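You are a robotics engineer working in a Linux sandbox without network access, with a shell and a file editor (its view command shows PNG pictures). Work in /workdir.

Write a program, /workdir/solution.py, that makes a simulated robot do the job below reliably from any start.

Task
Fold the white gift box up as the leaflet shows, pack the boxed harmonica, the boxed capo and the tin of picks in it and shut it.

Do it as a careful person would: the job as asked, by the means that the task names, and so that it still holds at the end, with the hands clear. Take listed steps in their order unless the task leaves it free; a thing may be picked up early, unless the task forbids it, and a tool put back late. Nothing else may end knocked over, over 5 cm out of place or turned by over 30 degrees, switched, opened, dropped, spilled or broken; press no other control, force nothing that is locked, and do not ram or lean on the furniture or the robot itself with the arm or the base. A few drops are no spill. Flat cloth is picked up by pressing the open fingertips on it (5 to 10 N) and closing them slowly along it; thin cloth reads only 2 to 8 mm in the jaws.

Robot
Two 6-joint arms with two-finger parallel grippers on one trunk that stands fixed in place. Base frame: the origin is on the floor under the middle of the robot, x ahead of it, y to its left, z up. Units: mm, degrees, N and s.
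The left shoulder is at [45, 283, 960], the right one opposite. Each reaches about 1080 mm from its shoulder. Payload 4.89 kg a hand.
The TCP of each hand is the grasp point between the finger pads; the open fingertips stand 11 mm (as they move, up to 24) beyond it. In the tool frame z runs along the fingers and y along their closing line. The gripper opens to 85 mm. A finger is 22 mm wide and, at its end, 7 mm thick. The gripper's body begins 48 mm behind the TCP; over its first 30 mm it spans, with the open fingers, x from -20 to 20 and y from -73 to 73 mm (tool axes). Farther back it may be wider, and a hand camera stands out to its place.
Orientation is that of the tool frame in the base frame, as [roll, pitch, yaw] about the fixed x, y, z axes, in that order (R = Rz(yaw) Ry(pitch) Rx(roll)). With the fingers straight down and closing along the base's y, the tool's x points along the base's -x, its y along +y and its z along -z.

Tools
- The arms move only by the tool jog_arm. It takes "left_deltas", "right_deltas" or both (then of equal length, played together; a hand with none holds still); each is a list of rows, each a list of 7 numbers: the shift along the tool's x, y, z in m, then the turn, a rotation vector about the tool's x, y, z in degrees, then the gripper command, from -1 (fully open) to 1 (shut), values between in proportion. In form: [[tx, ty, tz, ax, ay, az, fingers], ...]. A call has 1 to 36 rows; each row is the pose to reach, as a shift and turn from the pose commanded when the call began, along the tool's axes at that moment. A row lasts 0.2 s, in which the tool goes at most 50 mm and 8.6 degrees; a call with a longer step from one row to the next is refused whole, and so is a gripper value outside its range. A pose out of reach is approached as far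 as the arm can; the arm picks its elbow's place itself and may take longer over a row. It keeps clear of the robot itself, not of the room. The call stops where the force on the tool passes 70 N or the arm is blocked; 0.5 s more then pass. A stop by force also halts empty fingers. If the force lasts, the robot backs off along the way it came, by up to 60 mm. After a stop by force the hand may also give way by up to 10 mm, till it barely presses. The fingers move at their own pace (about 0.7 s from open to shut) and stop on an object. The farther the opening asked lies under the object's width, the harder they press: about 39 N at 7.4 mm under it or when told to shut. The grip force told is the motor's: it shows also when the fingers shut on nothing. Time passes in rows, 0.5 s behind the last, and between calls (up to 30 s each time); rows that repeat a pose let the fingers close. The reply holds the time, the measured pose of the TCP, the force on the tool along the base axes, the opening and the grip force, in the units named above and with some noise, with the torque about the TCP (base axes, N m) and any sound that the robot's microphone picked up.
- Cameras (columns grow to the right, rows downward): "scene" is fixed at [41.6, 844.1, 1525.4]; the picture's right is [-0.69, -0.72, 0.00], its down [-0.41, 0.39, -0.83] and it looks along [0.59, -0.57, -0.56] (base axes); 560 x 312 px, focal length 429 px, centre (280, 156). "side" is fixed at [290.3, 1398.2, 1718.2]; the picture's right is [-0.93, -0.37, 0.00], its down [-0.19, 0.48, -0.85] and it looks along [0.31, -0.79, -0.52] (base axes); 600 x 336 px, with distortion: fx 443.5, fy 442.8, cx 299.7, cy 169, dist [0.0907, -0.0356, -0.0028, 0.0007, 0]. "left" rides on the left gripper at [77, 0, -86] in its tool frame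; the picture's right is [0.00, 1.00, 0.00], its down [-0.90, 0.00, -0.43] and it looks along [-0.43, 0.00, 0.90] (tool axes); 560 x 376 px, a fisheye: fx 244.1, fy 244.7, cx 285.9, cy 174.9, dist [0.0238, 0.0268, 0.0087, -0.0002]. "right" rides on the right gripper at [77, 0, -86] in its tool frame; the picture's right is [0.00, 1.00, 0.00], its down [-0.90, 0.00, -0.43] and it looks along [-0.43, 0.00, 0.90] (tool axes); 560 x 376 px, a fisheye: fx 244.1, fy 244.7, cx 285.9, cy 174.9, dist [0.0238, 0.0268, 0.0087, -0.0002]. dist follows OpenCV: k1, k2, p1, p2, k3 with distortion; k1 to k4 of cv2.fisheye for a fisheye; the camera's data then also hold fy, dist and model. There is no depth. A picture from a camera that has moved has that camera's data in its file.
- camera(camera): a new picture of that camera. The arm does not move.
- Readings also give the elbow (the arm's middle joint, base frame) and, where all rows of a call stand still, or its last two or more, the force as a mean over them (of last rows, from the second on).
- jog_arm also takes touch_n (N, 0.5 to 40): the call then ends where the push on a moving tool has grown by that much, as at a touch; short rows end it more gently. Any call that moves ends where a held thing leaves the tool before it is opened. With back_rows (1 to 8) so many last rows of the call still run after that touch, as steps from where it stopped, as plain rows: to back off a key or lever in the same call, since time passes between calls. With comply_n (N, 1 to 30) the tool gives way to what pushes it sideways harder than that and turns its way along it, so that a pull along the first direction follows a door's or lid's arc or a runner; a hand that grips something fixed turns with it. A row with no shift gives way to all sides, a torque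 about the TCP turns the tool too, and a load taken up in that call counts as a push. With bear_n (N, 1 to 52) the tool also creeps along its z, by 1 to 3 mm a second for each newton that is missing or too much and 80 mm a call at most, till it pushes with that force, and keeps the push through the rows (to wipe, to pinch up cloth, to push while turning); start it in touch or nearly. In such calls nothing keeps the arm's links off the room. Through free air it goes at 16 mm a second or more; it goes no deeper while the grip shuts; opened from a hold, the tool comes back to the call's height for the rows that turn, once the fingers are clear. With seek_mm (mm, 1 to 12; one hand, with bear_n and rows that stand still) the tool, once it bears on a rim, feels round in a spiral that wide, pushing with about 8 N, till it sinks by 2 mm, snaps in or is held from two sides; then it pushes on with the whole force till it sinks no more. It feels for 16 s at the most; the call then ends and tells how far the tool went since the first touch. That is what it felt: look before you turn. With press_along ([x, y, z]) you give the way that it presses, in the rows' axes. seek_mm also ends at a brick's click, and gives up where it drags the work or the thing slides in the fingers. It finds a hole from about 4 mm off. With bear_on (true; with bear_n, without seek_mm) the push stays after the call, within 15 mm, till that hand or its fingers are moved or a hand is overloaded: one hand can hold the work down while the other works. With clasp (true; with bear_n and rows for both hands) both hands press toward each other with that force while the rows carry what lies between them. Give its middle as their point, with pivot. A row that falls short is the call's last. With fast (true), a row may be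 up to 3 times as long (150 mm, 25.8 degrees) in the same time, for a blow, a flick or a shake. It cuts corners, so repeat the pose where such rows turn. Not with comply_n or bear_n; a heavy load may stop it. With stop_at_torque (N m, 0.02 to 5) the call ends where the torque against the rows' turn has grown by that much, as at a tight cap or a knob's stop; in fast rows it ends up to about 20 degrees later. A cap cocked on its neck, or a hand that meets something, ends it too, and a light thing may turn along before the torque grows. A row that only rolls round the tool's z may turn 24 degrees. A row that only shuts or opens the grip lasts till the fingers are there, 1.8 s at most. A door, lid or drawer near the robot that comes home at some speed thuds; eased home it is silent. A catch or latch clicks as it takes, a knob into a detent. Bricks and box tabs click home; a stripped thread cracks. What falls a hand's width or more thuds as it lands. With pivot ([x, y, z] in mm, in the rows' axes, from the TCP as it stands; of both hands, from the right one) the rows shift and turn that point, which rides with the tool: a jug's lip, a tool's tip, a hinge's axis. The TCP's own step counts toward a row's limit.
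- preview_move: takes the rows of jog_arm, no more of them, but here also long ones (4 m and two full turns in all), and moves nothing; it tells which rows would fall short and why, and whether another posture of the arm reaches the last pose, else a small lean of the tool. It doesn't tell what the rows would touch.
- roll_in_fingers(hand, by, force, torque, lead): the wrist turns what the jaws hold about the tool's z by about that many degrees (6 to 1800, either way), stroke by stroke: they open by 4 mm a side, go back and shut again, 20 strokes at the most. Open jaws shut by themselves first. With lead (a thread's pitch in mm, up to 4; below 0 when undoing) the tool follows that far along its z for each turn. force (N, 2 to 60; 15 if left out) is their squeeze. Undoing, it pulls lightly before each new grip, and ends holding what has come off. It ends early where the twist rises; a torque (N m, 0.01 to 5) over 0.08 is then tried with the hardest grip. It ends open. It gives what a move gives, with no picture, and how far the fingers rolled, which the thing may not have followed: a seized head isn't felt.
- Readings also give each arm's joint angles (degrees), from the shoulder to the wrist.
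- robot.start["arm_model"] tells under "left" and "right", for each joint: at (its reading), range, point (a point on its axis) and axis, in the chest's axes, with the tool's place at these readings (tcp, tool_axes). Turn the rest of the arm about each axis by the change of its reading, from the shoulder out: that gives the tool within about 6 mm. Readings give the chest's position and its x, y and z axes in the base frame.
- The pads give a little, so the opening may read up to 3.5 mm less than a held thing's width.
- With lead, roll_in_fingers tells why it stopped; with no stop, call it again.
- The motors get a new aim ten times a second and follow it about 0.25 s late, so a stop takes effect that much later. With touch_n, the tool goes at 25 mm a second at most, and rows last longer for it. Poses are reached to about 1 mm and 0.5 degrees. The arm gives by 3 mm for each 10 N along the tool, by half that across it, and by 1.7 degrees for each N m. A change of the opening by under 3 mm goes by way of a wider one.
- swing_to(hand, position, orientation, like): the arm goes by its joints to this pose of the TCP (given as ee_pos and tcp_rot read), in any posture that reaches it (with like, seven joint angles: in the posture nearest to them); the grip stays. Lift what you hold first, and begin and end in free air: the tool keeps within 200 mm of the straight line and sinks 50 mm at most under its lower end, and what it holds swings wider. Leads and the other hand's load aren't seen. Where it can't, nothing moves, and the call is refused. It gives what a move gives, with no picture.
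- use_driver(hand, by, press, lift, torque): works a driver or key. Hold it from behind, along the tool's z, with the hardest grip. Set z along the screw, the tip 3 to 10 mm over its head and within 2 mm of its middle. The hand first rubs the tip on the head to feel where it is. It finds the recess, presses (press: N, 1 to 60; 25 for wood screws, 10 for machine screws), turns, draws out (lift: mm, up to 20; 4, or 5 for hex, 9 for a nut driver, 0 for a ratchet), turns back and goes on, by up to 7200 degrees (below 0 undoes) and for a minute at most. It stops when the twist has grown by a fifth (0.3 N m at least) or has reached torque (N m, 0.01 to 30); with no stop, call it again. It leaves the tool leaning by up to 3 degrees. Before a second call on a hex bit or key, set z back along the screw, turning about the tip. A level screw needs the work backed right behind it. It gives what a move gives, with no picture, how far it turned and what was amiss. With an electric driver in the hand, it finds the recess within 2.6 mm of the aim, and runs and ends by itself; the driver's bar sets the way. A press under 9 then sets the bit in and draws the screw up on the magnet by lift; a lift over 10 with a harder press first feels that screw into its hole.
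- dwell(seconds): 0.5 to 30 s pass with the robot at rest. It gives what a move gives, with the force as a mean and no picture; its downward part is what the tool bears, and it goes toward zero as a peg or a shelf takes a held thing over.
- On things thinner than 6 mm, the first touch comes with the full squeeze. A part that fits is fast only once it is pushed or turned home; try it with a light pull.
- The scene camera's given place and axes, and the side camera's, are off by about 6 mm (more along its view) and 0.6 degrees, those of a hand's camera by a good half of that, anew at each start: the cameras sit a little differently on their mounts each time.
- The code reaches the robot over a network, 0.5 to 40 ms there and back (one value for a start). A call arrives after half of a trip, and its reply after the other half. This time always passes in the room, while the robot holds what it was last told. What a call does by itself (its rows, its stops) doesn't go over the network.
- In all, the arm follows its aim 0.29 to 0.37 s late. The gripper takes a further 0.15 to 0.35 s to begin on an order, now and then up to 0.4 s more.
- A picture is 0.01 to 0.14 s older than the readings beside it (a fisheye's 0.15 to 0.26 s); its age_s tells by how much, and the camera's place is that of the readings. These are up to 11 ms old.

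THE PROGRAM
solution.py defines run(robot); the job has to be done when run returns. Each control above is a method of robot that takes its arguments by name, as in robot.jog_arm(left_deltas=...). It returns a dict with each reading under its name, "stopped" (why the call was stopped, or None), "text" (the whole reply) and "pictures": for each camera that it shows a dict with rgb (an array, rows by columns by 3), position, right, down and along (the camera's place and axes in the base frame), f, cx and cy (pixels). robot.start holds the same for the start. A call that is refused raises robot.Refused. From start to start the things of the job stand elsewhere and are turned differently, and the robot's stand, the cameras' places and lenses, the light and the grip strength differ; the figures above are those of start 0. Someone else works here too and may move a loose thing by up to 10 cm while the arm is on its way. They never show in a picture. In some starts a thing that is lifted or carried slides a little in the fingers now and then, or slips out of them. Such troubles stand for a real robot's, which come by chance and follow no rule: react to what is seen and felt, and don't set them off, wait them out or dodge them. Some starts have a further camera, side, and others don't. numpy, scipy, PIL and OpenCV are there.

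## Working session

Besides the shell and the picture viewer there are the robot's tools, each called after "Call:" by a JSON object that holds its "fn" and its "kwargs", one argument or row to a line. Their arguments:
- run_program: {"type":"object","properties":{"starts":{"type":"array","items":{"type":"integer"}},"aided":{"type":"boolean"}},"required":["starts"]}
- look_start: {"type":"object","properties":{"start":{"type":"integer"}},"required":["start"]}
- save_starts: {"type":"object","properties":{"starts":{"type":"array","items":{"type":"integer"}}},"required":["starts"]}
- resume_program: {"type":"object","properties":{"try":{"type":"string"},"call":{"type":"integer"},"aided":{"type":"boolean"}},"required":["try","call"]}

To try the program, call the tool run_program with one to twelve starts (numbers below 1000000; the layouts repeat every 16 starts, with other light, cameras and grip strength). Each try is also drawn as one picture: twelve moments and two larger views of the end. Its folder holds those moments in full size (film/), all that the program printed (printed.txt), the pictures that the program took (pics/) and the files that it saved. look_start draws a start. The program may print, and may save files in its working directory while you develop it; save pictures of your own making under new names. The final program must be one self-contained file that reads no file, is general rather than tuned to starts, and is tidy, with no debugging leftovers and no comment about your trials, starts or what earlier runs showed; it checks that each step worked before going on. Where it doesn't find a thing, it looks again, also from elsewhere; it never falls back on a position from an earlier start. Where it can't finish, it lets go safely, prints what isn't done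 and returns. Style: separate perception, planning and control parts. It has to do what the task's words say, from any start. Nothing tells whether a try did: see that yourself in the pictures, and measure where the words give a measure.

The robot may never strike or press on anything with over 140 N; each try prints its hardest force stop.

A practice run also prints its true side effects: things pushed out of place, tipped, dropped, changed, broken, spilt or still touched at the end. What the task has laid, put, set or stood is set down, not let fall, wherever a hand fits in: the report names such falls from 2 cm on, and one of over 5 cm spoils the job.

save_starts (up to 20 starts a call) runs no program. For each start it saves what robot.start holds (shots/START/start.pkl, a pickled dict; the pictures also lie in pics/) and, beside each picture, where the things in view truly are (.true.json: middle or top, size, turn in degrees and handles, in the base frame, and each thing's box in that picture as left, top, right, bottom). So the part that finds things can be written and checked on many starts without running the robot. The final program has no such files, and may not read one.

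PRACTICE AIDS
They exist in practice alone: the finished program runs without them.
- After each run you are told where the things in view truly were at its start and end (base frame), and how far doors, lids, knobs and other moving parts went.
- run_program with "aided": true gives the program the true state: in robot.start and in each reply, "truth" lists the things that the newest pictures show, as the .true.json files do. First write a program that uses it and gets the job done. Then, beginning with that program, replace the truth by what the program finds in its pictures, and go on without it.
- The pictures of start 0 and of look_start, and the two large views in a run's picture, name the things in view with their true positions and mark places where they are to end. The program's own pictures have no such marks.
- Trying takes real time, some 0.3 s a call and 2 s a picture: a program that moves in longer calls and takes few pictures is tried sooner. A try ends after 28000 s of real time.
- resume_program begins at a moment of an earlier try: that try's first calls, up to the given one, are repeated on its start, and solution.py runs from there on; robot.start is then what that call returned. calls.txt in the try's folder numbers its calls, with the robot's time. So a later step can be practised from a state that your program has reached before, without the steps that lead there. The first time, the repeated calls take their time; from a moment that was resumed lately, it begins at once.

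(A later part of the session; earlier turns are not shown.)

```bash
cd /workdir && cat dev/parts/50_setting.py dev/parts/55_folding.py
```

```text
# ---------------------------------------------------------------------------- the job: finding and placing the blank


def survey(bench):
    """Find the blank, the table and the items, and learn how the cameras sit."""
    hands, eyes = bench.hands, bench.eyes

    def view_from(x, y, spread, z, yaw=0, lean=0):
        paths = {hand: [(vec(x, y + spread * side, z), attitude(-side * yaw, y=-lean), FULL_OPENING)]
                 for hand, side in SIDE_OF.items()}
        hands.move_together(Frame(), paths, rest=1)
        return [eyes.take(hand) for hand in HANDS]

    for x in (760, 680, 820):
        pictures = view_from(x, 0, 260, 1090)
        if frame := find_blank(pictures):
            break
    else:
        raise Unfinished("no flat blank is to be seen")
    x, y, _ = frame.to_base(74 * Y)
    for yaw, ahead, spread in ((90, 0, 180), (0, 50, 220), (-90, 0, 290)):
        pictures += view_from(min(x, 790) + ahead, y, spread, frame.z + 190, yaw, lean=8)
    bench.box, _, met = calibrate(pictures, frame, 10)
    if met < 500:
        raise Unfinished("the blank cannot be measured")

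    hover_over_blank(bench)
    above = min(bench.touch_down(hand, point, axes) for hand, (point, axes) in sliding_grips(bench).items())
    height = bench.box.frame.moved(z=above + PAD_GIVE)
    bench.box, eyes.mounts, _ = calibrate(pictures, height if abs(above) < 2 else bench.box.frame, 0.2)
    pictures += [eyes.adopt(hand, eyes.robot.start) for hand in HANDS]
    bench.table = Table(pictures, bench.box)
    rise_from_blank(bench)
    for item in ITEMS:
        bench.places[item] = best_sighting(pictures, item, bench.box.frame.z) or search(bench, item)


def sliding_grips(bench):
    if cos(bench.box.frame.yaw) < 0.3:
        raise Unfinished("the blank lies the wrong way round for the arms")
    points = (vec(0, 190, CARD), vec(0, -40, CARD))
    return {hand: (point, attitude(x=-18 * SIDE_OF[hand])) for hand, point in zip(HANDS, points)}


def hover_over_blank(bench):
    for hand, (point, axes) in sliding_grips(bench).items():
        if abs(heading(bench.hands.pose(hand, bench.box.frame)[1])) > 120:
            bench.go(hand, [(bench.tip(hand), DOWN)])
    paths = {hand: [bench.reachable(hand, point + 120 * UP, axes, 0), (point + 20 * UP, axes)]
             for hand, (point, axes) in sliding_grips(bench).items()}
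    bench.hands.move_together(bench.box.frame, paths, rest=1)


def rise_from_blank(bench):
    """Raise both hands and find the blank anew."""
    paths = {hand: [(bench.tip(hand) + 30 * UP, bench.hands.pose(hand, bench.box.frame)[1]),
                    bench.reachable(hand, vec(0, 74 + 130 * side, 180), lengthwise(hand), FULL_OPENING)]
             for hand, side in SIDE_OF.items()}
    bench.hands.move_together(bench.box.frame, paths, rest=1)
    pictures = [bench.eyes.take(hand) for hand in HANDS]
    box, met = track_box(bench.box, pictures, {}, 24)
    if met < 300 and (frame := find_blank(pictures, [bench.box.frame.z])):
        box, met = max((box, met), track_box(Box(frame), pictures, {}), key=lambda fit: fit[1])
    if met < 200:
        raise Unfinished("the blank is lost from sight")
    bench.box = box


def position_blank(bench):
    """Slide the blank to the table's edge, after moving aside any item that is in its way."""
    edge = bench.table.near_edge()
    if edge is None:
        raise Unfinished("the table's edge is not to be seen")
    goal = choose_work_place(bench.table, edge, bench.box.frame, bench.places)
    if blocking := items_in_the_way(bench.places, bench.box.frame, goal):
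        for item in blocking:
            move_aside(bench, item, goal)
        for hand, side in SIDE_OF.items():
            bench.travel(hand, vec(0, 74 + 130 * side, 180), lengthwise(hand), FULL_OPENING)
        bench.glance()
    for _ in range(2 * TRIES):
        x, y, _ = bench.box.frame.origin - goal.origin
        if abs(x) < 3.5 and abs(y) < 6 and abs(bench.box.frame.yaw) < 1.2:
            return
        slide_blank(bench, goal)
    raise Unfinished("the blank does not follow the fingers")


def slide_blank(bench, goal):
    hover_over_blank(bench)
    frames = frames_between(bench.box.frame, goal, 8)
    paths = {hand: [(frame.to_base(against(point, UP, axes) - 6 * UP), frame.axes @ axes) for frame in frames]
             for hand, (point, axes) in sliding_grips(bench).items()}
    bench.hands.move_together(Frame(), {hand: path[:1] for hand, path in paths.items()}, speed=40, rest=2)
    bench.hands.move_together(Frame(), paths, speed=40, rest=2)
    bench.box = Box(goal)
    rise_from_blank(bench)


# ---------------------------------------------------------------------------- the job: folding

LATCHED = {"front wall": 90, "wall top": 79, "inner wall": 100}


def lift_edge(bench, hand, name, length, axes, push):
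    """Catch a flat panel's cut edge with a fingertip and raise it, pushing toward its crease all the way."""
    crease, out, _ = Box(Frame()).spot(name, 0)
    start = (crease + (length + FINGER + 5) * out) * (1, 1, 0)
    bench.travel(hand, start + 12 * UP, axes, 0)
    if bench.touch_down(hand, start, axes) > 1.5:
        return False

    def felt_at(tip, angle):
        bench.go(hand, [(tip, axes)], rest=3)
        return bench.force(hand) @ radial(angle)

    def radial(angle):
        return out * cos(angle) + UP * sin(angle)

    tip = first = start + bench.tip(hand)[2] * UP - (5 + 0.3 * push) * out
    felt = felt_at(tip, 0)
    for step in range(4):
        if felt > push - 1.5 or (step == 2 and felt < 2):
            break
        tip = first = tip - 0.4 * (push - felt) * out
        felt = felt_at(tip, 0)
    angles = (0, 3, 7, 12, 18, 24, 30, 37, 44)
    for before, angle in zip(angles, angles[1:]):
        if felt < 2:
            break
        tip = tip + length * (radial(angle) - radial(before)) - np.clip(0.3 * (push - felt), -1, 2) * radial(angle)
        felt = felt_at(tip, angle)
    clear = (0.45 * push + 7) * out
    bench.go(hand, [(tip + clear, axes), (first + clear + 10 * UP, axes)] if felt >= 2 else [(tip + clear + 20 * UP, axes)])
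    return felt >= 2


def fold_panel(bench, hand, name, top, seconds, enough, push):
    """Fold a panel of the flat blank over to top and keep it there, so that it springs back to stand."""
    crease, out, _ = Box(Frame()).spot(name, 0)
    side, sideways = out[0], -20 * SIDE_OF[hand]
    far_lean = max(5, lean_to_reach(hand, bench.box.frame, bending_tip(name, 0, 0) + 15 * out, attitude(x=sideways)))

    def pose(angle):
        if not side:
            return bending_tip(name, angle, 0), lengthwise(hand)
        lean = np.interp(angle, (40, 90), (35, 0)) if side == NEAR else np.interp(angle, (60, 120), (far_lean, 5))
        return bending_tip(name, angle, -side * lean), attitude(x=sideways, y=-lean)

    for _ in range(TRIES + 1):
        if side == NEAR or bench.angle(name) > 12 or lift_edge(bench, hand, name, length_of(name), pose(0)[1], push):
            angles = np.append(np.arange(max(bench.angle(name) - 35, 0), top, 10), top)
            tip, axes = pose(angles[0])
            if np.linalg.norm(bench.tip(hand) - tip) > 40:
                bench.travel(hand, tip + 14 * out, axes, 0)
            if bench.go(hand, [(tip + 5 * out, axes), *map(pose, angles)], rest=4):
                bench.hands.wait(seconds)
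            bench.go(hand, [pose(angle) for angle in range(top - 10, 59, -10)])
        ears = {ear: (-40, 10) for ear, panel in PANELS.items() if panel.parent == name}
        bench.look(hand, VIEWPOINT[name], {name: (0, 110), **ears})
        if bench.angle(name) >= enough:
            return
    raise Unfinished(f"the {name} does not stay up")


VIEWPOINT = {"near side": -60, "far side": -60, "near wing": 290, "far wing": 290, "flap": 340}


def fold_sides(bench):
    bench.hold("left", vec(0, 30, CARD), 45, lean=35)
    for side in (NEAR, FAR):
        fold_panel(bench, "right", paired("side", side), top=156, seconds=60, enough=86, push=16)


def fold_ear(bench, hand, side, end):
    """Sweep the ear of a standing side far into the box, so that it springs back to square."""
    name, upright = ear_of(side, end), attitude(x=-24 * end, y=-4 * side)

    def pose(angle):
        axes = within_reach(hand, bench.box.frame, ear_tip(side, end, angle, upright), upright)
        return ear_tip(side, end, angle, axes), axes

    for attempt in range(TRIES):
        beside = bench.reachable(hand, vec(132 * side, 108 * end, 10), upright)
        bench.travel(hand, beside[0] + 50 * UP, beside[1], 0)
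        bench.go(hand, [beside], touch_n=8)
        if bench.tip(hand)[2] < 14:
            bench.go(hand, [pose(angle) for angle in np.linspace(-20, 160, 12)], rest=4 + 10 * attempt)
            bench.go(hand, [pose(angle) for angle in np.linspace(160, 62, 6)])
        bench.look(hand, 80 * end, {name: (-30, 110)})
        if bench.angle(name) >= 75:
            return
    raise Unfinished(f"the {name} does not stay in")


def fold_front_ears(bench):
    for side in (FAR, NEAR):
        fold_ear(bench, "right", side, FRONT)


def insist(bench, hand, path, rest=3):
    """Play a path to its end, though the robot takes card that slides in the fingers for a lost load."""
    for _ in range(TRIES):
        if bench.go(hand, path, rest=rest) or "left the tool" not in bench.hands.reading["stopped"]:
            return
        path = path[-1:]


def roll_over(bench, hand, opening):
    """Bring the front wall up and the inner wall over the ears, ending with a finger on either side."""
    def pad(wall, roll, opening):
        return leading_pad_at(rolling_pad(bench.box, wall, roll), opening)

    if bench.angle("front wall") > 25:
        y = bench.box.spot("wall top", 0)[0][1] + 36
        bench.travel(hand, *leading_pad_at(vec(0, y, 85), opening))
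        bench.go(hand, [leading_pad_at(vec(0, y, z), opening) for z in (65, 55, 45, 33)]
                 + [leading_pad_at(vec(0, ahead, 33), opening) for ahead in np.linspace(y, -45, 5)])
        return True
    if not lift_edge(bench, hand, "wall top", 55.5, lengthwise(hand), 13):
        return False
    bench.go(hand, [leading_pad_at(vec(0, y, z), 0) for y, z in ((-216, 30), (-216, 12), (-212, 1.5))])
    bench.go(hand, [pad(*front, 0) for front in ((3, 18), (8, 28), (12, 40), (15, 50), (18, 60), (22, 68), (30, 72), (40, 75))])
    bench.go(hand, [pad(40, 75, opening)], rest=3)
    bench.go(hand, [pad(*front, opening) for front in ((50, 78), (60, 81), (70, 84), (78, 87), (85, 90))], rest=3)
    bench.go(hand, [leading_pad_at(vec(0, -45, z), opening) for z in (52, 44, 36)], rest=3)
    return True


def latch(bench, hand, opening):
    """Pinch the rolled wall, lean the hand so that its palm bears on the wall's top, and press the tabs home."""
    insist(bench, hand, [leading_pad_at(vec(0, -45, z), opening) for z in (28, 18, 8)])
    openings = (opening, 37, 30, 24, 18, 12)
    for wide, narrow in zip(openings, openings[1:]):
        tip = vec(0, -88.5 + (wide + narrow) / 4, 8 - TIP + finger_length(narrow))
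        insist(bench, hand, [(tip, DOWN, wide), (tip, DOWN, narrow)], rest=1)
    leaning = attitude(y=-45)
    insist(bench, hand, [(vec(0, -83, 8), DOWN, 12), (vec(0, -83, 8), DOWN, 3)])
    insist(bench, hand, [(vec(0, -83, 8), DOWN, 13)])
    insist(bench, hand, [(vec(0, -83, 24), attitude(y=-10)), (vec(0, -83, 26), leaning)], rest=1)
    insist(bench, hand, [(vec(0, -83, 21), leaning), (vec(0, -83, 17), leaning)], rest=1)
    insist(bench, hand, [(vec(0, -83, 17), leaning, 8.5)], rest=1)
    bench.hands.heard.clear()
    for z in range(13, -16, -4):
        insist(bench, hand, [(vec(0, -83, z), leaning)])
        clicks = sum(sound.count("click") for sound in bench.hands.heard)
        if clicks >= 2 or bench.force(hand)[2] > 52:
            break
    insist(bench, hand, [(vec(0, -83, 13), leaning)], rest=0)
    insist(bench, hand, [(vec(0, -83, 13), leaning, 30)], rest=1)
    bench.go(hand, [(vec(0, -83, 90), leaning)])
    return clicks > 0


def lock_front(bench):
    """Stand the front wall up and roll the inner wall over the ears until its tabs click into the floor."""
    for _ in range(TRIES + 1):
        if not roll_over(bench, "right", 44):
            bench.look("right", -80)
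            continue
        clicked = latch(bench, "right", 44)
        bench.box = bench.box.with_angles(LATCHED if clicked else front_angles(52, 102))
        bench.look("right", -80, {"front wall": (0, 96)})
        if clicked and bench.angle("front wall") > 70:
            bench.box = bench.box.with_angles(LATCHED)
            return
    raise Unfinished("the tabs of the front wall do not catch")


def hand_over(bench, point, force):
    """Let the right hand take over the holding, with the left one out of its way."""
    bench.let_go()
    if bench.tip("left")[1] < point[1] + 150:
        bench.travel("left", vec(0, point[1] + 170, 160), lengthwise("left"), FULL_OPENING)
    bench.hold("right", point, force, lean=30)


def fold_back_ears(bench):
    hand_over(bench, vec(0, -25, CARD), 25)
    for side in (NEAR, FAR):
        fold_ear(bench, "left", side, BACK)


def fold_wings_and_flap(bench):
    """They only give to a fingertip while the lid lies on the table."""
    hand_over(bench, vec(0, 170, CARD), 45)
    for side in (NEAR, FAR):
        fold_panel(bench, "left", paired("wing", side), top=170, seconds=2, enough=87, push=14)
    fold_panel(bench, "left", "flap", top=140, seconds=0, enough=62, push=14)


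def push_lid(bench, poses, seconds=0):
    """Push the lid from behind through these angles of back wall and lid, and ease it back."""
    axes = attitude(90, -45)
    path = [behind(bench.box.with_angles({"back wall": wall, "lid": lid}), "lid", 135 - lid / 3, axes) for wall, lid in poses]
    under = path[0][0] + vec(0, 3, -15)
    bench.travel("left", under + vec(0, 65, 25), axes, 0)
    bench.go("left", [(under + 25 * Y, axes), (under, axes), *path], rest=3)
    bench.hands.wait(seconds)
    bench.go("left", [*path[::-2], (under, axes), (under + 25 * Y, axes), (under + vec(0, 65, 25), axes)])


def raise_back_wall(bench):
    """Lift the lid by its flap, then push it upright from behind."""
    hand_over(bench, vec(0, -25, CARD), 25)
    for _ in range(TRIES):
        flap = bench.angle("flap")

        def grip(wall, reach=18):
            bent = flap - 0.45 * wall
            return bench.box.with_angles({"back wall": wall, "flap": bent}).spot("flap", reach)[0], attitude(x=wall + bent - 90)

        if bench.angle("back wall") < 12:
            bench.travel("left", *grip(0, 80), 36)
            bench.go("left", [grip(0, 50), grip(0)], rest=1)
            bench.hands.stay("left", 3, opening=0)
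            insist(bench, "left", [grip(wall) for wall in range(5, 61, 5)])
            insist(bench, "left", [grip(wall) for wall in range(50, 19, -10)])
            bench.hands.stay("left", 2, opening=36)
            bench.go("left", [grip(20, 70)])
            bench.look("left", 330, {"back wall": (0, 40), "flap": (40, 90)})
        if bench.angle("back wall") >= 9:
            push_lid(bench, [(wall, 0) for wall in np.linspace(bench.angle("back wall") + 5, 92, 8)])
            bench.look("left", 330, {"back wall": (0, 70), "lid": (0, 20)})
        if bench.angle("back wall") >= 25:
            return
    raise Unfinished("the back wall does not come up")
```

```bash
cd /workdir && cat dev/parts/60_packing.py dev/parts/70_shutting.py dev/tail.py
```

```text
# ---------------------------------------------------------------------------- the job: packing


def search(bench, item):
    """Look for an item in the box and over the table on either side of it."""
    middle = bench.box.frame
    spots = [(0, 420), (0, -420), (0, -20), (-70, 360), (-70, -360), (80, 330), (80, -330), (0, 520), (0, -520)]
    side = np.sign(bench.places[item].frame.y) if item in bench.places else 1
    for x, y in sorted(spots, key=lambda spot: side * spot[1] < -20):
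        hand = "left" if y > 0 else "right"
        tip = vec(min(middle.x, 780) + x, y, middle.z + max(bench.clear_height("left"), 200))
        bench.travel(hand, tip, DOWN, FULL_OPENING, frame=Frame())
        if sighting := find_item(bench.eyes.take(hand), item, middle.z):
            return sighting
    raise Unfinished(f"the {item.name} is not to be seen")


def room_around(bench, item):
    return bench.table.room_without([bench.places[item]], [place for other, place in bench.places.items() if other != item])


def close_in(bench, item):
    """Bring an open hand just over the item and see that it still lies there. Gives the hand and the grip."""
    for attempt in range(2 * TRIES):
        hand, room = hand_for(bench.places[item], bench.box), room_around(bench, item)
        grip = choose_grip(hand, bench.places[item], room)
        bench.travel(hand, vec(25 * (attempt % 2), -45 * SIDE_OF[hand], 110), lengthwise(hand), FULL_OPENING, frame=grip.frame)
        seen = find_item(bench.eyes.take(hand), item, bench.box.frame.z)
        if seen is None:
            bench.places[item] = search(bench, item)
            continue
        bench.places[item], grip = seen, choose_grip(hand, seen, room)
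        if hand_for(seen, bench.box) != hand:
            continue
        above = vec(0, 0, max(grip.size[2] + 25, 70 * is_in_box(seen, bench.box)))
        bench.travel(hand, above, lengthwise(hand), min(grip.size[0] + 18, FULL_OPENING), 110, grip.frame)
        again = find_item(bench.eyes.take(hand), item, bench.box.frame.z)
        if again is None and attempt > 0 or again and np.linalg.norm(again.frame.origin - seen.frame.origin) < 5:
            return hand, grip
        bench.places[item] = again or seen
    raise Unfinished(f"the {item.name} cannot be made out from close by")


def pick_up(bench, item):
    """Gives the hand that has the item, the grip, and the hand's pose in the grip's frame."""
    for attempt in range(TRIES):
        hand, grip = close_in(bench, item)
        axes = within_reach(hand, grip.frame, 5 * UP, lengthwise(hand))
        lowest = abs(axes[2, 1]) * (grip.size[0] / 2 + 15) + abs(axes[2, 0]) * FINGER
        tip = vec(0, (0, 0, 0.15, -0.15)[attempt] * grip.size[1], 4 + lowest + CARD * is_in_box(grip, bench.box))
        bench.hands.move(hand, grip.frame, [(vec(*tip[:2], bench.hands.tip(hand, grip.frame)[2]), axes), (tip, axes)], touch_n=8)
        if bench.hands.tip(hand, grip.frame)[2] < tip[2] + 4:
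            bench.hands.stay(hand, 2, opening=0)
            if -5 < bench.hands.width(hand) - grip.size[0] < 2:
                bench.table.forget(bench.places[item])
                return hand, grip, (tip, axes)
            bench.hands.stay(hand, 2, opening=min(grip.size[0] + 24, FULL_OPENING))
    raise Unfinished(f"the {item.name} cannot be picked up")


def carry(bench, hand, grip, frame, path):
    """True if the item is still in the fingers at the end of the path."""
    path = [(tip, within_reach(hand, frame, tip, axes)) for tip, axes in path]
    return bench.hands.move(hand, frame, path, speed=150, rest=1) and bench.hands.width(hand) > grip.size[0] - 8


def set_down(bench, hand, grip, frame, tip, axes):
    """Lower the item till it touches and let go of it, unless it has landed on something."""
    axes = within_reach(hand, frame, tip, axes)
    for force in (4, 8, 12):
        bench.hands.move(hand, frame, [(tip - 3 * UP, axes)], touch_n=force)
        above = bench.hands.tip(hand, frame)[2] - tip[2]
        if above < 4:
            break
    if above < 14:
        bench.hands.stay(hand, 2, opening=min(grip.size[0] + 12, FULL_OPENING))
    return above < 14


def move_aside(bench, item, goal):
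    """Move an item to a bare spot where neither the blank nor the fingers will meet it."""
    for _ in range(TRIES):
        hand, grip, (tip, axes) = pick_up(bench, item)
        aside = choose_aside(hand, grip, room_around(bench, item), bench.box.frame, goal) or grip
        shift = grip.frame.from_base(aside.frame.origin)
        lift = 14 * UP if np.linalg.norm(shift) < 70 else 30 * UP
        if carry(bench, hand, grip, grip.frame, [(tip + lift, axes), (tip + lift + shift, axes)]):
            set_down(bench, hand, grip, aside.frame, tip, axes)
        bench.hands.stay(hand, 2, opening=min(grip.size[0] + 12, FULL_OPENING))
        bench.travel(hand, vec(0, -45 * SIDE_OF[hand], 110), lengthwise(hand), FULL_OPENING, frame=aside.frame)
        bench.places[item] = find_item(bench.eyes.take(hand), item, goal.z) or search(bench, item)
        if item not in items_in_the_way(bench.places, bench.box.frame, goal):
            return
    raise Unfinished(f"the {item.name} cannot be moved out of the way")


def pack(bench, item):
    """Set an item down in its place in the box and see that it lies there."""
    for _ in range(TRIES):
        hand, grip, (tip, axes) = pick_up(bench, item)
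        frame, height = bench.box.frame, bench.clear_height(hand) if hand == "left" else 80
        start, held = bench.hands.pose(hand, frame)
        level = lengthwise(hand) @ turn(-np.degrees(np.arcsin(axes[2, 0])) * Y)
        end = vec(*PACKED_AT[item], CARD + 4) + tip[1] * Y
        path = [(vec(*start[:2], height), held), (vec(*end[:2], 75), level)]
        if hand == "left":
            path.insert(1, (vec(end[0], lid_summit(bench.box)[1] - 70, height), level))
        if carry(bench, hand, grip, frame, path) and not set_down(bench, hand, grip, frame, end, level):
            carry(bench, hand, grip, frame, [*path[::-1], (start + 20 * UP, held)])
            set_down(bench, hand, grip, grip.frame, tip, axes)
        bench.hands.stay(hand, 2, opening=min(grip.size[0] + 12, FULL_OPENING))
        if hand == "left":
            bench.travel(hand, vec(0, 330, height), lengthwise(hand), FULL_OPENING)
        bench.look("right", -30)
        bench.places[item] = find_item(bench.eyes.take("right"), item, frame.z + CARD) or search(bench, item)
        if lies_well(bench.places[item], bench.box):
            return
    raise Unfinished(f"the {item.name} does not get into the box")


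def pack_items(bench):
    bench.let_go()
    bench.look("right", -30)
    for item in ITEMS:
        pack(bench, item)


# ---------------------------------------------------------------------------- the job: shutting


def lower_lid(bench):
    """The left hand braces the back wall and lowers the lid while the right one tucks the flap in."""
    tip, axes, opening = straddling(bench.box, 45)
    bench.travel("left", tip + vec(0, 170, 30), axes, opening)
    bench.go("left", [(tip + vec(0, y, z), axes) for y, z in ((150, 15), (110, 10), (60, 12), (30, 10), (10, 4), (0, 0))])
    bench.go("left", [straddling(bench.box, lid) for lid in (50, 55)], rest=2)
    bench.let_go()
    tucking = lengthwise("left", -50)

    def on_flap(lid, flap):
        return behind(bench.box.with_angles({"back wall": 90, "lid": lid, "flap": flap}), "flap", 24, tucking)

    bench.go("right", [(vec(0, -135, 90), lengthwise("right", 35)), (vec(0, -135, 100), attitude(0, 45)), (vec(0, -135, 100), tucking)])
    bench.go("left", [straddling(bench.box, lid) for lid in (60, 65)], rest=2)
    bench.go("right", [on_flap(65, flap) for flap in (45, 60, 75, 90, 105)], rest=2)
    for lid in (70, 74, 76.5):
        paths = {"left": [straddling(bench.box, lid)], "right": [on_flap(lid, 106)]}
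        bench.hands.move_together(bench.box.frame, paths, rest=3)
    pressing = lengthwise("left", -25)
    tip = on_flap(76.5, 106)[0]
    bench.go("right", [(tip - 15 * Y, tucking), (tip + vec(0, -15, 45), tucking), (vec(0, -60, 120), pressing), (vec(0, -60, 85), pressing)])
    bench.go("right", [(vec(0, -60, 56), pressing)], touch_n=10)
    bench.go("right", [(vec(0, -60, 120), pressing)])
    tip, axes, _ = straddling(bench.box, 76.5)
    bench.go("left", [(tip + vec(0, 10, 20), axes), (tip + vec(0, 50, 100), axes), (tip + vec(0, 200, 160), axes)])


def shut(bench):
    for _ in range(TRIES):
        bench.hold("right", vec(0, -85, 53), 15, lean=35)
        wall, lid = bench.angle("back wall"), bench.angle("lid")
        push_lid(bench, [(up, lid) for up in np.linspace(wall - 3, 90, 7)] + [(90, down) for down in np.linspace(lid, 48, 6)], 30)
        bench.box = bench.box.with_angles({"back wall": 45, "lid": 23})
        lower_lid(bench)
        bench.box = bench.box.with_angles({"back wall": 89, "lid": 92, "flap": 88, **{paired("wing", side): 90 for side in (NEAR, FAR)}})
        bench.look("right", -60, {"lid": (60, 100)})
        return
    raise Unfinished("the lid does not stay shut")


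def withdraw(bench):
    """Set down anything that is held and take the hands up and away from the box."""
    bench.let_go()
    for hand, side in SIDE_OF.items():
        tip, axes = bench.hands.pose(hand)
        clear = vec(min(tip[0], 720), side * max(side * tip[1], 260), max(tip[2], 1020))
        bench.hands.move(hand, Frame(), [(tip + 60 * UP, axes), (clear, axes)])


STEPS = (
    ("finding the things", survey),
    ("placing the blank", position_blank),
    ("the sides", fold_sides),
    ("the front ears", fold_front_ears),
    ("the front wall", lock_front),
    ("the back ears", fold_back_ears),
    ("the wings and the flap", fold_wings_and_flap),
    ("the back wall", raise_back_wall),
    ("packing", pack_items),
    ("shutting the lid", shut),
)


def run(robot):
    bench = Bench(robot)
    for index, (_, step) in enumerate(STEPS):
        try:
            step(bench)
        except (Unfinished, robot.Refused) as trouble:
            print(f"Stopped: {trouble}. Not done: {', '.join(name for name, _ in STEPS[index:])}.")
            break
    else:
        print("The box is folded, packed and shut.")
    withdraw(bench)


# ======== dev only
import pickle as _pk, base64 as _b64, zlib as _z, time as _time, traceback as _tb, json as _json
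_LOG=open('log.txt','w')
def _say(*a): print(*a,file=_LOG,flush=True)
def _ab(n): return ''.join(w[0] for w in n.replace('left','near').replace('right','far').replace('lid wing','wing').replace('lid flap','flap').split())
class _Spy:
    def __init__(s,robot):
        s.r=robot; s.start=robot.start; s.Refused=robot.Refused; s.n=_FIRST; s.T={}; s.fresh={}; s.t=0; s.last=robot.start; s.pics=[]
    def _note(s,r):
        s.n+=1; s.t=r.get('time_s',s.t); tr=r.get('truth') or []; tr=tr['things'] if isinstance(tr,dict) else tr
        return {t['name']:t for t in tr}
    def camera(s,**k):
        r=s.r.camera(**k); t=s._note(r); s.fresh.update(t); s.pics.append((s.n,k['camera'],t)); return r
    def dwell(s,**k): r=s.r.dwell(**k); s._note(r); return r
    def jog_arm(s,**k):
        r=s.r.jog_arm(**k); s._note(r); s.last=r
        ex=[l[:110] for l in r['text'].split('\n') if not l.startswith(('time_s','left_','right_','chest','left joints','right joints','truth'))]
        B=_B[0]; fr=B.box.frame if B.box else Frame(); old=B.hands.reading; B.hands.reading=r
        _say('  #%d %.1f'%(s.n,s.t),' | '.join('%s %s F%s w%.0f'%(h[0],B.hands.tip(h,fr).round(1),B.hands.force(h,fr).round(1),B.hands.width(h)) for h in HANDS if h+'_deltas' in k),*ex)
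        B.hands.reading=old; return r
_B=[None]
def _report(tag,met=''):
    B=_B[0]; S=B.hands.robot; T=S.fresh; S.fresh={}; b=T.get('white gift box'); f=B.box.frame
    tr={_ab(n[15:]):t['now'] for n,t in T.items() if 'now' in t}; es={_ab(n):a for n,a in B.box.angles.items()}
    _say('%s #%d (%.1f %.1f %.1f)'%(tag,S.n,f.x,f.y,f.yaw),'err(%.1f %.1f %.1f)'%(f.x-b['centre'][0],f.y-b['centre'][1],f.yaw-b['yaw']) if b else '',met,
         ' '.join('%s=%s/%s'%(k,'%.0f'%es[k] if k in es else '-','%.0f'%tr[k] if k in tr else '?') for k in sorted(set(tr)|set(es)) if abs(es.get(k,0))>1 or abs(tr.get(k,0))>2))
_track=track_box; _FITS=[]; _MET=[0]
def track_box(box,pictures,ranges,span=0):
    out=_track(box,pictures,ranges,span); _MET.append(out[1]); S=_B[0].hands.robot
    _FITS.append(dict(n=S.n,k=len(pictures),frame=tuple(box.frame.__dict__.values()),angles=box.angles,ranges=ranges,span=span,mounts=_B[0].eyes.mounts,truth=dict(S.fresh))); return out
def _wrap(f,tag):
    def g(*a,**k):
        del _MET[:]; r=f(*a,**k); _report(tag,list(_MET)); return r
    return g
Bench.glance=_wrap(Bench.glance,'LOOK'); rise_from_blank=_wrap(rise_from_blank,'RISE')
_find=find_item
def find_item(picture,item,level):
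    s=_find(picture,item,level); S=_B[0].hands.robot
    t=[x for n,x in S.pics[-1][2].items() if item.name in n] if S.pics else []
    if _B[0].table is not None and len(_B[0].places)==3:
        _say('ITEM #%d'%S.n,item.name,s and '(%.1f %.1f %.0f) %s fit %.1f'%(s.frame.x,s.frame.y,s.frame.yaw,s.size,s.misfit),'true',[(x['centre'],x['yaw'],x['tilt']) for x in t])
    return s
def _pack_state(B):
    fr=lambda f:tuple(f.__dict__.values())
    return dict(frame=fr(B.box.frame),angles=B.box.angles,mounts=B.eyes.mounts,holder=B.holder,aim=B.hands.aim,opening=B.hands.opening,
        places={i.name:(fr(p.frame),p.size) for i,p in B.places.items()},bare=np.packbits(B.table.bare),other=np.packbits(B.table.other),reading={k:v for k,v in B.hands.reading.items() if k not in('pictures','truth')})
def _unpack(B,s):
    B.box=Box(Frame(*s['frame']),s['angles']); B.eyes.mounts=s['mounts']; B.holder=s['holder']; B.hands.aim=s['aim']; B.hands.opening=s['opening']; B.hands.reading=s['reading']
    B.places={i:Sighting(Frame(*s['places'][i.name][0]),s['places'][i.name][1]) for i in ITEMS}
    T=B.table=Table.__new__(Table); T.height=B.box.frame.z; T.grid=level_grid(T.XS,T.YS,T.height); n=T.grid[...,0].size
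    T.bare,T.other=(np.unpackbits(s[k])[:n].reshape(T.grid.shape[:2])>0 for k in ('bare','other'))
def run(robot):
    np.set_printoptions(suppress=True); S=_Spy(robot)
    if _STATE: st=_pk.loads(_z.decompress(_b64.b64decode(_STATE))); S.start={**robot.start,**st['reading']}
    B=_B[0]=Bench(S)
    if _STATE: _unpack(B,st)
    done=[]
    try:
        for i,(name,step) in enumerate(STEPS):
            if i<_FROM or i>_TO: continue
            _say('== %d %s'%(i,name)); step(B); done.append('%d:%.0fs'%(i,S.t))
            _pk.dump((S.n,_pack_state(B)),open('state%d.pkl'%(i+1),'wb'))
        print('OK',*done)
    except Exception as e:
        _say(_tb.format_exc()); print('FAILED after',*done,'|',repr(e))
    _pk.dump(_FITS,open('fits.pkl','wb')); _pk.dump(S.pics,open('truths.pkl','wb'))
    if _TO>=len(STEPS)-1: withdraw(B)
```

```bash
cd /workdir && mkdir -p dev/old && mv dev/parts/50_job.py dev/old/ && dev/b 1 && wc -l solution.py && cat dev/sol.py && cat dev/kin.py && cat dev/m.py && ls runs | tail -5
```

```text
1566 solution.py
# loads the parts as a module
import glob,sys,types,pickle,json,numpy as np,cv2
def load(upto='99'):
    src=''.join(open(f).read() for f in sorted(glob.glob('/workdir/dev/parts/*.py')) if f.split('/')[-1][:2]<=upto)
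    open('/tmp/parts_mod.py','w').write(src); sys.path.insert(0,'/tmp'); sys.dont_write_bytecode=True
    import parts_mod; return parts_mod
def pic(S,png):
    c=json.load(open(png[:-4]+'.json')); c['rgb']=cv2.imread(png)[:,:,::-1]
    return S.Picture('left' if 'left' in png.split('/')[-1] else 'right',c)
def draw(S,box,p,sc=2,names=None,reach=2):
    e=S.Edges(box,p,names or S.PANELS).search(reach); im=cv2.resize(p.rgb[:,:,::-1].astype(np.uint8),None,fx=sc,fy=sc,interpolation=cv2.INTER_CUBIC)
    for q,f,o in zip(e.start,e.found,e.offset):
        cv2.circle(im,tuple(((q+.5)*sc-.5).round().astype(int).tolist()),1,(0,0,255) if not f else (0,200,0) if abs(o)<1 else (255,0,255),-1)
    return im
def sheet(ims,cols,name='a'):
    h=max(i.shape[0] for i in ims); w=max(i.shape[1] for i in ims)
    ims=[cv2.copyMakeBorder(i,0,h-i.shape[0],0,w-i.shape[1],0) for i in ims]
    while len(ims)%cols: ims.append(ims[0]*0)
    cv2.imwrite(f'/workdir/v/{name}.png',np.vstack([np.hstack(ims[i:i+cols]) for i in range(0,len(ims),cols)]))
def things(tr):
    tr=tr['things'] if isinstance(tr,dict) else tr
    return {t['name']:t for t in tr or []}
import numpy as np
from scipy.spatial.distance import cdist
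def seg(a,b,r,n=None):
    n=n or int(np.linalg.norm(np.subtract(b,a))/(r*.5))+2
    return np.c_[np.linspace(a,b,n),np.full(n,r)]
def hand_spheres(w=0):
    # tool frame, z measured from the TCP (closed tip at +24)
    L=11+13*np.sqrt(max(0,1-(w/85)**2)); S=[]
    for s in (-1,1):
        y=s*(w/2+3.3)
        for x in (-7.7,0,7.7):
            S.append(seg((x,y,L-3.3),(x,y,L-36),3.3,8))
            S.append(seg((x*.8,y+s*3,L-10),(x*.8,y+s*3,L-36),4.7,6))
        S.append(seg((0,s*(w/2+15),L-48),(0,s*(50+w/9),-66),14,5))
        S.append(seg((0,s*(50+w/9),-66),(0,s*25,-80),17,4))
    S.append(seg((0,0,-66),(0,0,-90),20,3))
    S.append(seg((0,0,-110),(0,0,-142),38,3))
    S.append(seg((-42,0,-92),(-42,0,-115),15,3))
    S.append(seg((82,0,-100),(45,0,-125),21,4))
    return np.vstack(S)
def arm(h,p,R):
    """TCP pose -> (spheres of links, reach margin, joints dict)"""
    s=1 if h=='left' else -1
    J1=np.array([60,420.*s,960]); z=R[:,2]; W=p-242*z
    d=(W-J1)[:2]; D=np.linalg.norm(d)
    q1=np.arctan2(d[1],d[0])+s*np.arcsin(134/D)
    f=np.array([np.cos(q1),np.sin(q1),0]); n=np.array([-f[1],f[0],0]); inb=-s*n
    a6=np.cross(z,n); a6/=np.linalg.norm(a6)
    W2=W-100*a6; W1=W2-127*inb
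    u=(W1-J1)@f; v=W1[2]-960; r=np.hypot(u,v); margin=817-r; rr=min(r,816.9)
    A=np.arctan2(v,u)+np.arccos((425**2+rr**2-392**2)/(2*425*rr))
    E=J1+425*(np.cos(A)*f+np.sin(A)*np.array([0,0,1]))
    S=[seg(J1+138*inb,E+138*inb,58),seg(E+150*inb,E-10*inb,60),seg(E+7*inb,W1,42),seg(W1-15*inb,W2,42),seg(W2-15*a6,W,42),seg(W-15*z,p-150*z,40)]
    q7=np.degrees(np.arctan2(R[:,1]@a6,-R[:,0]@a6))
    return np.vstack(S),margin,dict(q1=np.degrees(q1),q7=q7,q6=np.degrees(np.arccos(z@n)),E=E)
def body(h,p,R,w=0):
    H=hand_spheres(w); H=np.c_[H[:,:3]@R.T+p,H[:,3]]
    A,m,j=arm(h,p,R); return H,A,m,j
def gap(A,B): return (cdist(A[:,:3],B[:,:3])-A[:,3][:,None]-B[:,3][None]).min()
def check(pl,Rl,wl,pr,Rr,wr):
    Hl,Al,ml,jl=body('left',pl,Rl,wl); Hr,Ar,mr,jr=body('right',pr,Rr,wr)
    low=min((Al[:,2]-Al[:,3]).min(),(Ar[:,2]-Ar[:,3]).min())-740
    return dict(gap=gap(np.vstack([Hl,Al]),np.vstack([Hr,Ar])),ml=ml,mr=mr,low=low,q7l=jl['q7'],q7r=jr['q7'],q6l=jl['q6'],q6r=jr['q6'])
#!/usr/bin/env python3
# montage: m.py run pattern cols [scale] [last n] [crop x0 y0 x1 y1]
import sys,glob,cv2,numpy as np,os
run=sys.argv[1]
d=sorted(glob.glob('/workdir/runs/*'),key=lambda s:int(os.path.basename(s).split('_')[0]))[-1] if run=='-' else glob.glob('/workdir/runs/%03d_*'%int(run))[0]
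fs=[]
for p in sys.argv[2].split(','): fs+=glob.glob(d+'/'+(p if '/' in p else 'pics/'+p)+'.png')
fs=sorted(set(fs))
cols=int(sys.argv[3]); sc=float(sys.argv[4]) if len(sys.argv)>4 else 1
if len(sys.argv)>5:
    a=sys.argv[5].split(':'); fs=fs[slice(*[int(x) if x else None for x in a])]
ims=[]
for f in fs:
    im=cv2.imread(f)
    if len(sys.argv)>6:
        x0,y0,x1,y1=map(int,sys.argv[6:10]); im=im[y0:y1,x0:x1]
    im=cv2.resize(im,None,fx=sc,fy=sc,interpolation=cv2.INTER_CUBIC if sc>1 else cv2.INTER_AREA)
    cv2.putText(im,os.path.basename(f)[:-4],(3,14),0,0.5,(0,255,0),1); ims.append(im)
h=max(i.shape[0] for i in ims); w=max(i.shape[1] for i in ims)
ims=[cv2.copyMakeBorder(i,0,h-i.shape[0],0,w-i.shape[1],0) for i in ims]
while len(ims)%cols: ims.append(ims[0]*0)
cv2.imwrite('/workdir/v/a.png',np.vstack([np.hstack(ims[i:i+cols]) for i in range(0,len(ims),cols)]))
print(d,len(fs))
039_start1
039_start13
039_start15
039_start5
039_start9
```

Call:
{"fn": "run_program", "kwargs": {
  "starts": [3,0,9,13],
  "aided": true
}}

```text
start 3: the program ran to its end; ended at 51 s after 38 calls; force stops 0; side effects: none; picture: runs/040_start3/film.png
truly, at the start (base frame, mm): white gift box middle [755.0, -102.0, 741.0], turned 2.0 degrees; boxed harmonica middle [786.0, 318.0, 750.0], turned -90.0 degrees; white gift box inside top [755.0, -100.0, 743.0], turned 2.0 degrees; boxed capo middle [643.0, -340.0, 749.0], turned 12.0 degrees; tin of picks middle [680.0, 300.0, 748.0], turned 13.0 degrees; white gift box lid flap middle [746.0, 223.0, 741.0], turned to -0.0 degrees (shut 90.0, open 0.0); white gift box lid middle [749.0, 119.0, 741.0], turned to 0.0 degrees (shut 90.0, open 0.0); white gift box left lid wing middle [651.0, 120.0,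 741.0], turned to 0.0 degrees (shut 90.0, open 0.0); white gift box left front ear middle [650.0, -217.0, 741.0], turned to -0.0 degrees (shut 90.0, open 0.0); white gift box right lid wing middle [846.0, 125.0, 741.0], turned to 0.0 degrees (shut 90.0, open 0.0); white gift box wall top middle [759.0, -245.0, 741.0], turned to -0.0 degrees (shut 90.0, open 0.0); white gift box inner wall middle [760.0, -274.0, 741.0], turned to -0.0 degrees (shut 90.0, open 0.0); white gift box front wall middle [758.0, -215.0, 741.0], turned to -0.0 degrees (shut 90.0, open 0.0); white gift box left side middle [647.0, -105.0, 741.0], turned to -0.0 degrees (shut 90.0, open 0.0); white gift box back wall middle [752.0, 11.0, 741.0], turned to -0.0 degrees (shut 90.0, open 0.0); white gift box left back ear middle [644.0, 8.0, 741.0], turned to 0.0 degrees (shut 90.0, open 0.0)
truly, at the end (base frame, mm): white gift box middle [755.0, -102.0, 741.0], turned 2.0 degrees; boxed harmonica middle [786.0, 318.0, 750.0], turned -90.0 degrees; white gift box inside top [755.0, -100.0, 743.0], turned 2.0 degrees; boxed capo middle [643.0, -340.0, 749.0], turned 12.0 degrees; tin of picks middle [680.0, 300.0, 748.0], turned 13.0 degrees; yellow t-shirt middle [950.0, 494.0, 775.0], its own corners (two of the hem, then the upper outer ends) [[945.0, 413.0, 742.0], [927.0, 489.0, 741.0], [1048.0, 510.0, 741.0], [877.0, 433.0, 743.0]], the middle of its top edge [1002.0, 586.0, 742.0], 17% lying open; white gift box inner wall middle [760.0, -274.0, 742.0], turned to 0.0 degrees (shut 90.0, open 0.0); white gift box wall top middle [759.0, -245.0, 742.0], turned to 0.0 degrees (shut 90.0, open 0.0); white gift box lid flap middle [746.0, 223.0, 742.0], turned to 0.0 degrees (shut 90.0, open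 0.0); white gift box front wall middle [758.0, -215.0, 742.0], turned to 0.0 degrees (shut 90.0, open 0.0); white gift box left front ear middle [650.0, -217.0, 742.0], turned to 0.0 degrees (shut 90.0, open 0.0); white gift box right front ear middle [866.0, -211.0, 742.0], turned to 0.0 degrees (shut 90.0, open 0.0)
truly, parts that move: white gift box lid flap turns from 90 (shut) to 0 (open) degrees: -0 at the start, -0 to -0 on the way, 0 at the end; white gift box lid turns from 90 (shut) to 0 (open) degrees: 0 at the start, 0 to 0 on the way, -0 at the end; white gift box left lid wing turns from 90 (shut) to 0 (open) degrees: 0 at the start, 0 to 0 on the way, 0 at the end; white gift box left front ear turns from 90 (shut) to 0 (open) degrees: -0 at the start, -0 to -0 on the way, 0 at the end; white gift box right lid wing turns from 90 (shut) to 0 (open) degrees: 0 at the start, 0 to 0 on the way, 0 at the end; white gift box wall top turns from 90 (shut) to 0 (open) degrees: -0 at the start, -0 to -0 on the way, 0 at the end; white gift box inner wall turns from 90 (shut) to 0 (open) degrees: -0 at the start, -0 to -0 on the way, 0 at the end; white gift box front wall turns from 90 (shut) to 0 (open) degrees: -0 at the start, -0 to -0 on the way, 0 at the end
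FAILED after 0:24s | Unfinished('the tin of picks is not to be seen')

start 0: the program ran to its end; ended at 130 s after 67 calls; force stops 0; side effects: none; picture: runs/040_start0/film.png
truly, at the start (base frame, mm): white gift box middle [833.0, -120.0, 741.0], turned 37.0 degrees; boxed harmonica middle [766.0, 389.0, 750.0], turned 127.0 degrees; white gift box inside top [832.0, -118.0, 743.0], turned 37.0 degrees; boxed capo middle [803.0, -343.0, 749.0], turned -118.0 degrees; tin of picks middle [919.0, 384.0, 748.0], turned 149.0 degrees; white gift box lid flap middle [637.0, 139.0, 741.0], turned to -0.0 degrees (shut 90.0, open 0.0); white gift box right lid wing middle [775.0, 119.0, 741.0], turned to 0.0 degrees (shut 90.0, open 0.0); white gift box lid middle [700.0, 57.0, 741.0], turned to -0.0 degrees (shut 90.0, open 0.0); white gift box left lid wing middle [620.0, 1.0, 741.0], turned to 0.0 degrees (shut 90.0, open 0.0); white gift box left side middle [747.0, -185.0, 741.0], turned to -0.0 degrees (shut 90.0, open 0.0); white gift box left back ear middle [679.0, -95.0, 741.0], turned to 0.0 degrees (shut 90.0, open 0.0); white gift box left front ear middle [815.0, -274.0, 741.0], turned to -0.0 degrees (shut 90.0, open 0.0); white gift box right back ear middle [851.0, 35.0, 741.0], turned to 0.0 degrees (shut 90.0, open 0.0); white gift box back wall middle [765.0, -29.0, 741.0], turned to -0.0 degrees (shut 90.0, open 0.0)
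truly, at the end (base frame, mm): white gift box middle [775.0, -65.0, 742.0], turned 2.0 degrees; boxed harmonica middle [766.0, 389.0, 750.0], turned 127.0 degrees; white gift box inside top [775.0, -63.0, 743.0], turned 2.0 degrees; boxed capo middle [803.0, -343.0, 749.0], turned -118.0 degrees; tin of picks middle [919.0, 384.0, 748.0], turned 149.0 degrees; white gift box lid middle [767.0, 156.0, 741.0], turned to 0.0 degrees (shut 90.0, open 0.0); white gift box front wall middle [780.0, -178.0, 742.0], turned to 0.0 degrees (shut 90.0, open 0.0); white gift box wall top middle [781.0, -208.0, 742.0], turned to -0.0 degrees (shut 90.0, open 0.0); white gift box back wall middle [771.0, 48.0, 742.0], turned to -0.0 degrees (shut 90.0, open 0.0); white gift box right lid wing middle [864.0, 163.0, 742.0], turned to 0.7 degrees (shut 90.0, open 0.0); white gift box left lid wing middle [669.0, 156.0, 742.0], turned to 0.4 degrees (shut 90.0, open 0.0); white gift box left front ear middle [672.0, -182.0, 742.0], turned to 0.0 degrees (shut 90.0, open 0.0); white gift box left side middle [667.0, -69.0, 742.0], turned to 0.4 degrees (shut 90.0, open 0.0); white gift box lid flap middle [763.0, 259.0, 742.0], turned to 0.3 degrees (shut 90.0, open 0.0); white gift box inner wall middle [782.0, -238.0, 742.0], turned to -0.0 degrees (shut 90.0, open 0.0); white gift box right front ear middle [888.0, -173.0, 742.0], turned to 0.0 degrees (shut 90.0, open 0.0)
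truly, parts that move: white gift box lid flap turns from 90 (shut) to 0 (open) degrees: -0 at the start, -0 to 0.4 on the way, 0.3 at the end; white gift box right lid wing turns from 90 (shut) to 0 (open) degrees: 0 at the start, 0 to 0.7 on the way, 0.7 at the end; white gift box lid turns from 90 (shut) to 0 (open) degrees: -0 at the start, -0 to -0 on the way, 0 at the end; white gift box left lid wing turns from 90 (shut) to 0 (open) degrees: 0 at the start, 0 to 0.4 on the way, 0.4 at the end; white gift box left side turns from 90 (shut) to 0 (open) degrees: -0 at the start, -0 to 0.4 on the way, 0.4 at the end; white gift box left back ear turns from 90 (shut) to 0 (open) degrees: 0 at the start, 0 to 0 on the way, 0 at the end; white gift box left front ear turns from 90 (shut) to 0 (open) degrees: -0 at the start, -0 to -0 on the way, 0 at the end; white gift box right back ear turns from 90 (shut) to 0 (open) degrees: 0 at the start, 0 to 0.2 on the way, 0.2 at the end
FAILED after 0:28s | Unfinished('the blank does not follow the fingers')

start 9: the program ran to its end; ended at 125 s after 66 calls; force stops 0; side effects: none; picture: runs/040_start9/film.png
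truly, at the start (base frame, mm): white gift box middle [833.0, -132.0, 741.0], turned 30.0 degrees; boxed harmonica middle [859.0, 341.0, 750.0], turned -8.0 degrees; white gift box inside top [832.0, -130.0, 743.0], turned 30.0 degrees; boxed capo middle [858.0, -412.0, 749.0], turned 130.0 degrees; tin of picks middle [937.0, 338.0, 748.0], turned -2.0 degrees; white gift box lid flap middle [671.0, 150.0, 741.0], turned to -0.0 degrees (shut 90.0, open 0.0); white gift box left back ear middle [683.0, -88.0, 741.0], turned to 0.0 degrees (shut 90.0, open 0.0); white gift box lid middle [723.0, 60.0, 741.0], turned to -0.0 degrees (shut 90.0, open 0.0); white gift box left side middle [739.0, -186.0, 741.0], turned to -0.0 degrees (shut 90.0, open 0.0); white gift box right lid wing middle [805.0, 112.0, 741.0], turned to 0.0 degrees (shut 90.0, open 0.0); white gift box left lid wing middle [636.0, 14.0, 741.0], turned to 0.0 degrees (shut 90.0, open 0.0); white gift box left front ear middle [795.0, -283.0, 741.0], turned to -0.0 degrees (shut 90.0, open 0.0); white gift box back wall middle [776.0, -34.0, 741.0], turned to -0.0 degrees (shut 90.0, open 0.0); white gift box right back ear middle [870.0, 20.0, 741.0], turned to 0.0 degrees (shut 90.0, open 0.0)
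truly, at the end (base frame, mm): white gift box middle [779.0, -82.0, 742.0], turned 3.0 degrees; boxed harmonica middle [859.0, 341.0, 750.0], turned -8.0 degrees; white gift box inside top [779.0, -81.0, 743.0], turned 3.0 degrees; boxed capo middle [858.0, -412.0, 749.0], turned 130.0 degrees; tin of picks middle [937.0, 338.0, 748.0], turned -2.0 degrees; white gift box lid middle [766.0, 139.0, 741.0], turned to 0.0 degrees (shut 90.0, open 0.0); white gift box front wall middle [785.0, -195.0, 742.0], turned to 0.0 degrees (shut 90.0, open 0.0); white gift box wall top middle [787.0, -225.0, 742.0], turned to -0.0 degrees (shut 90.0, open 0.0); white gift box back wall middle [772.0, 31.0, 742.0], turned to -0.0 degrees (shut 90.0, open 0.0); white gift box right lid wing middle [863.0, 148.0, 742.0], turned to 0.6 degrees (shut 90.0, open 0.0); white gift box left lid wing middle [668.0, 136.0, 742.0], turned to 0.2 degrees (shut 90.0, open 0.0); white gift box left side middle [671.0, -88.0, 742.0], turned to 0.2 degrees (shut 90.0, open 0.0); white gift box left front ear middle [677.0, -201.0, 742.0], turned to 0.0 degrees (shut 90.0, open 0.0); white gift box lid flap middle [760.0, 242.0, 742.0], turned to 0.2 degrees (shut 90.0, open 0.0); white gift box inner wall middle [788.0, -255.0, 742.0], turned to -0.0 degrees (shut 90.0, open 0.0); white gift box right side middle [887.0, -76.0, 742.0], turned to 0.3 degrees (shut 90.0, open 0.0)
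truly, parts that move: white gift box lid flap turns from 90 (shut) to 0 (open) degrees: -0 at the start, -0 to 0.2 on the way, 0.2 at the end; white gift box left back ear turns from 90 (shut) to 0 (open) degrees: 0 at the start, 0 to 0 on the way, 0 at the end; white gift box lid turns from 90 (shut) to 0 (open) degrees: -0 at the start, -0 to -0 on the way, 0 at the end; white gift box left side turns from 90 (shut) to 0 (open) degrees: -0 at the start, -0 to 0.2 on the way, 0.2 at the end; white gift box right lid wing turns from 90 (shut) to 0 (open) degrees: 0 at the start, 0 to 0.6 on the way, 0.6 at the end; white gift box left lid wing turns from 90 (shut) to 0 (open) degrees: 0 at the start, 0 to 0.2 on the way, 0.2 at the end; white gift box left front ear turns from 90 (shut) to 0 (open) degrees: -0 at the start, -0 to -0 on the way, 0 at the end; white gift box back wall turns from 90 (shut) to 0 (open) degrees: -0 at the start, -0 to -0 on the way, -0 at the end
FAILED after 0:26s | Unfinished('the blank does not follow the fingers')

start 13: the program ran to its end; ended at 128 s after 66 calls; force stops 0; side effects: none; picture: runs/040_start13/film.png
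truly, at the start (base frame, mm): white gift box middle [717.0, -162.0, 741.0], turned -29.0 degrees; boxed harmonica middle [722.0, 424.0, 750.0], turned -171.0 degrees; white gift box inside top [717.0, -161.0, 743.0], turned -29.0 degrees; boxed capo middle [640.0, -417.0, 749.0], turned 122.0 degrees; tin of picks middle [854.0, 262.0, 748.0], turned -85.0 degrees; white gift box inner wall middle [634.0, -314.0, 741.0], turned to -0.0 degrees (shut 90.0, open 0.0); white gift box wall top middle [648.0, -288.0, 741.0], turned to -0.0 degrees (shut 90.0, open 0.0); white gift box front wall middle [662.0, -262.0, 741.0], turned to -0.0 degrees (shut 90.0, open 0.0); white gift box left lid wing middle [739.0, 82.0, 741.0], turned to 0.0 degrees (shut 90.0, open 0.0); white gift box right front ear middle [757.0, -313.0, 741.0], turned to -0.0 degrees (shut 90.0, open 0.0); white gift box left front ear middle [568.0, -209.0, 741.0], turned to -0.0 degrees (shut 90.0, open 0.0); white gift box left back ear middle [676.0, -12.0, 741.0], turned to 0.0 degrees (shut 90.0, open 0.0); white gift box right side middle [811.0, -214.0, 741.0], turned to -0.0 degrees (shut 90.0, open 0.0); white gift box lid middle [823.0, 32.0, 741.0], turned to 0.0 degrees (shut 90.0, open 0.0); white gift box lid flap middle [872.0, 123.0, 741.0], turned to -0.0 degrees (shut 90.0, open 0.0); white gift box left side middle [622.0, -110.0, 741.0], turned to -0.0 degrees (shut 90.0, open 0.0)
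truly, at the end (base frame, mm): white gift box middle [670.0, -79.0, 742.0], turned -1.0 degrees; boxed harmonica middle [722.0, 424.0, 750.0], turned -171.0 degrees; white gift box inside top [670.0, -77.0, 743.0], turned -1.0 degrees; boxed capo middle [640.0, -417.0, 749.0], turned 122.0 degrees; tin of picks middle [854.0, 262.0, 748.0], turned -85.0 degrees; white gift box lid middle [675.0, 142.0, 741.0], turned to 0.0 degrees (shut 90.0, open 0.0); white gift box front wall middle [667.0, -192.0, 742.0], turned to 0.0 degrees (shut 90.0, open 0.0); white gift box wall top middle [666.0, -222.0, 742.0], turned to -0.0 degrees (shut 90.0, open 0.0); white gift box back wall middle [673.0, 34.0, 741.0], turned to -0.0 degrees (shut 90.0, open 0.0); white gift box left lid wing middle [578.0, 148.0, 742.0], turned to 0.7 degrees (shut 90.0, open 0.0); white gift box right lid wing middle [773.0, 143.0, 742.0], turned to 0.4 degrees (shut 90.0, open 0.0); white gift box inner wall middle [666.0, -252.0, 742.0], turned to -0.0 degrees (shut 90.0, open 0.0); white gift box lid flap middle [678.0, 245.0, 742.0], turned to 0.4 degrees (shut 90.0, open 0.0); white gift box right front ear middle [775.0, -194.0, 742.0], turned to 0.1 degrees (shut 90.0, open 0.0); white gift box left front ear middle [559.0, -189.0, 742.0], turned to 0.0 degrees (shut 90.0, open 0.0); white gift box right side middle [778.0, -82.0, 742.0], turned to 0.4 degrees (shut 90.0, open 0.0)
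truly, parts that move: white gift box inner wall turns from 90 (shut) to 0 (open) degrees: -0 at the start, -0 to -0 on the way, -0 at the end; white gift box wall top turns from 90 (shut) to 0 (open) degrees: -0 at the start, -0 to -0 on the way, -0 at the end; white gift box front wall turns from 90 (shut) to 0 (open) degrees: -0 at the start, -0 to -0 on the way, 0 at the end; white gift box left lid wing turns from 90 (shut) to 0 (open) degrees: 0 at the start, 0 to 0.8 on the way, 0.7 at the end; white gift box right front ear turns from 90 (shut) to 0 (open) degrees: -0 at the start, -0 to 0.1 on the way, 0.1 at the end; white gift box left front ear turns from 90 (shut) to 0 (open) degrees: -0 at the start, -0 to -0 on the way, 0 at the end; white gift box left back ear turns from 90 (shut) to 0 (open) degrees: 0 at the start, 0 to 0.2 on the way, 0.1 at the end; white gift box right side turns from 90 (shut) to 0 (open) degrees: -0 at the start, -0 to 0.4 on the way, 0.4 at the end
FAILED after 0:26s | Unfinished('the blank does not follow the fingers')
```

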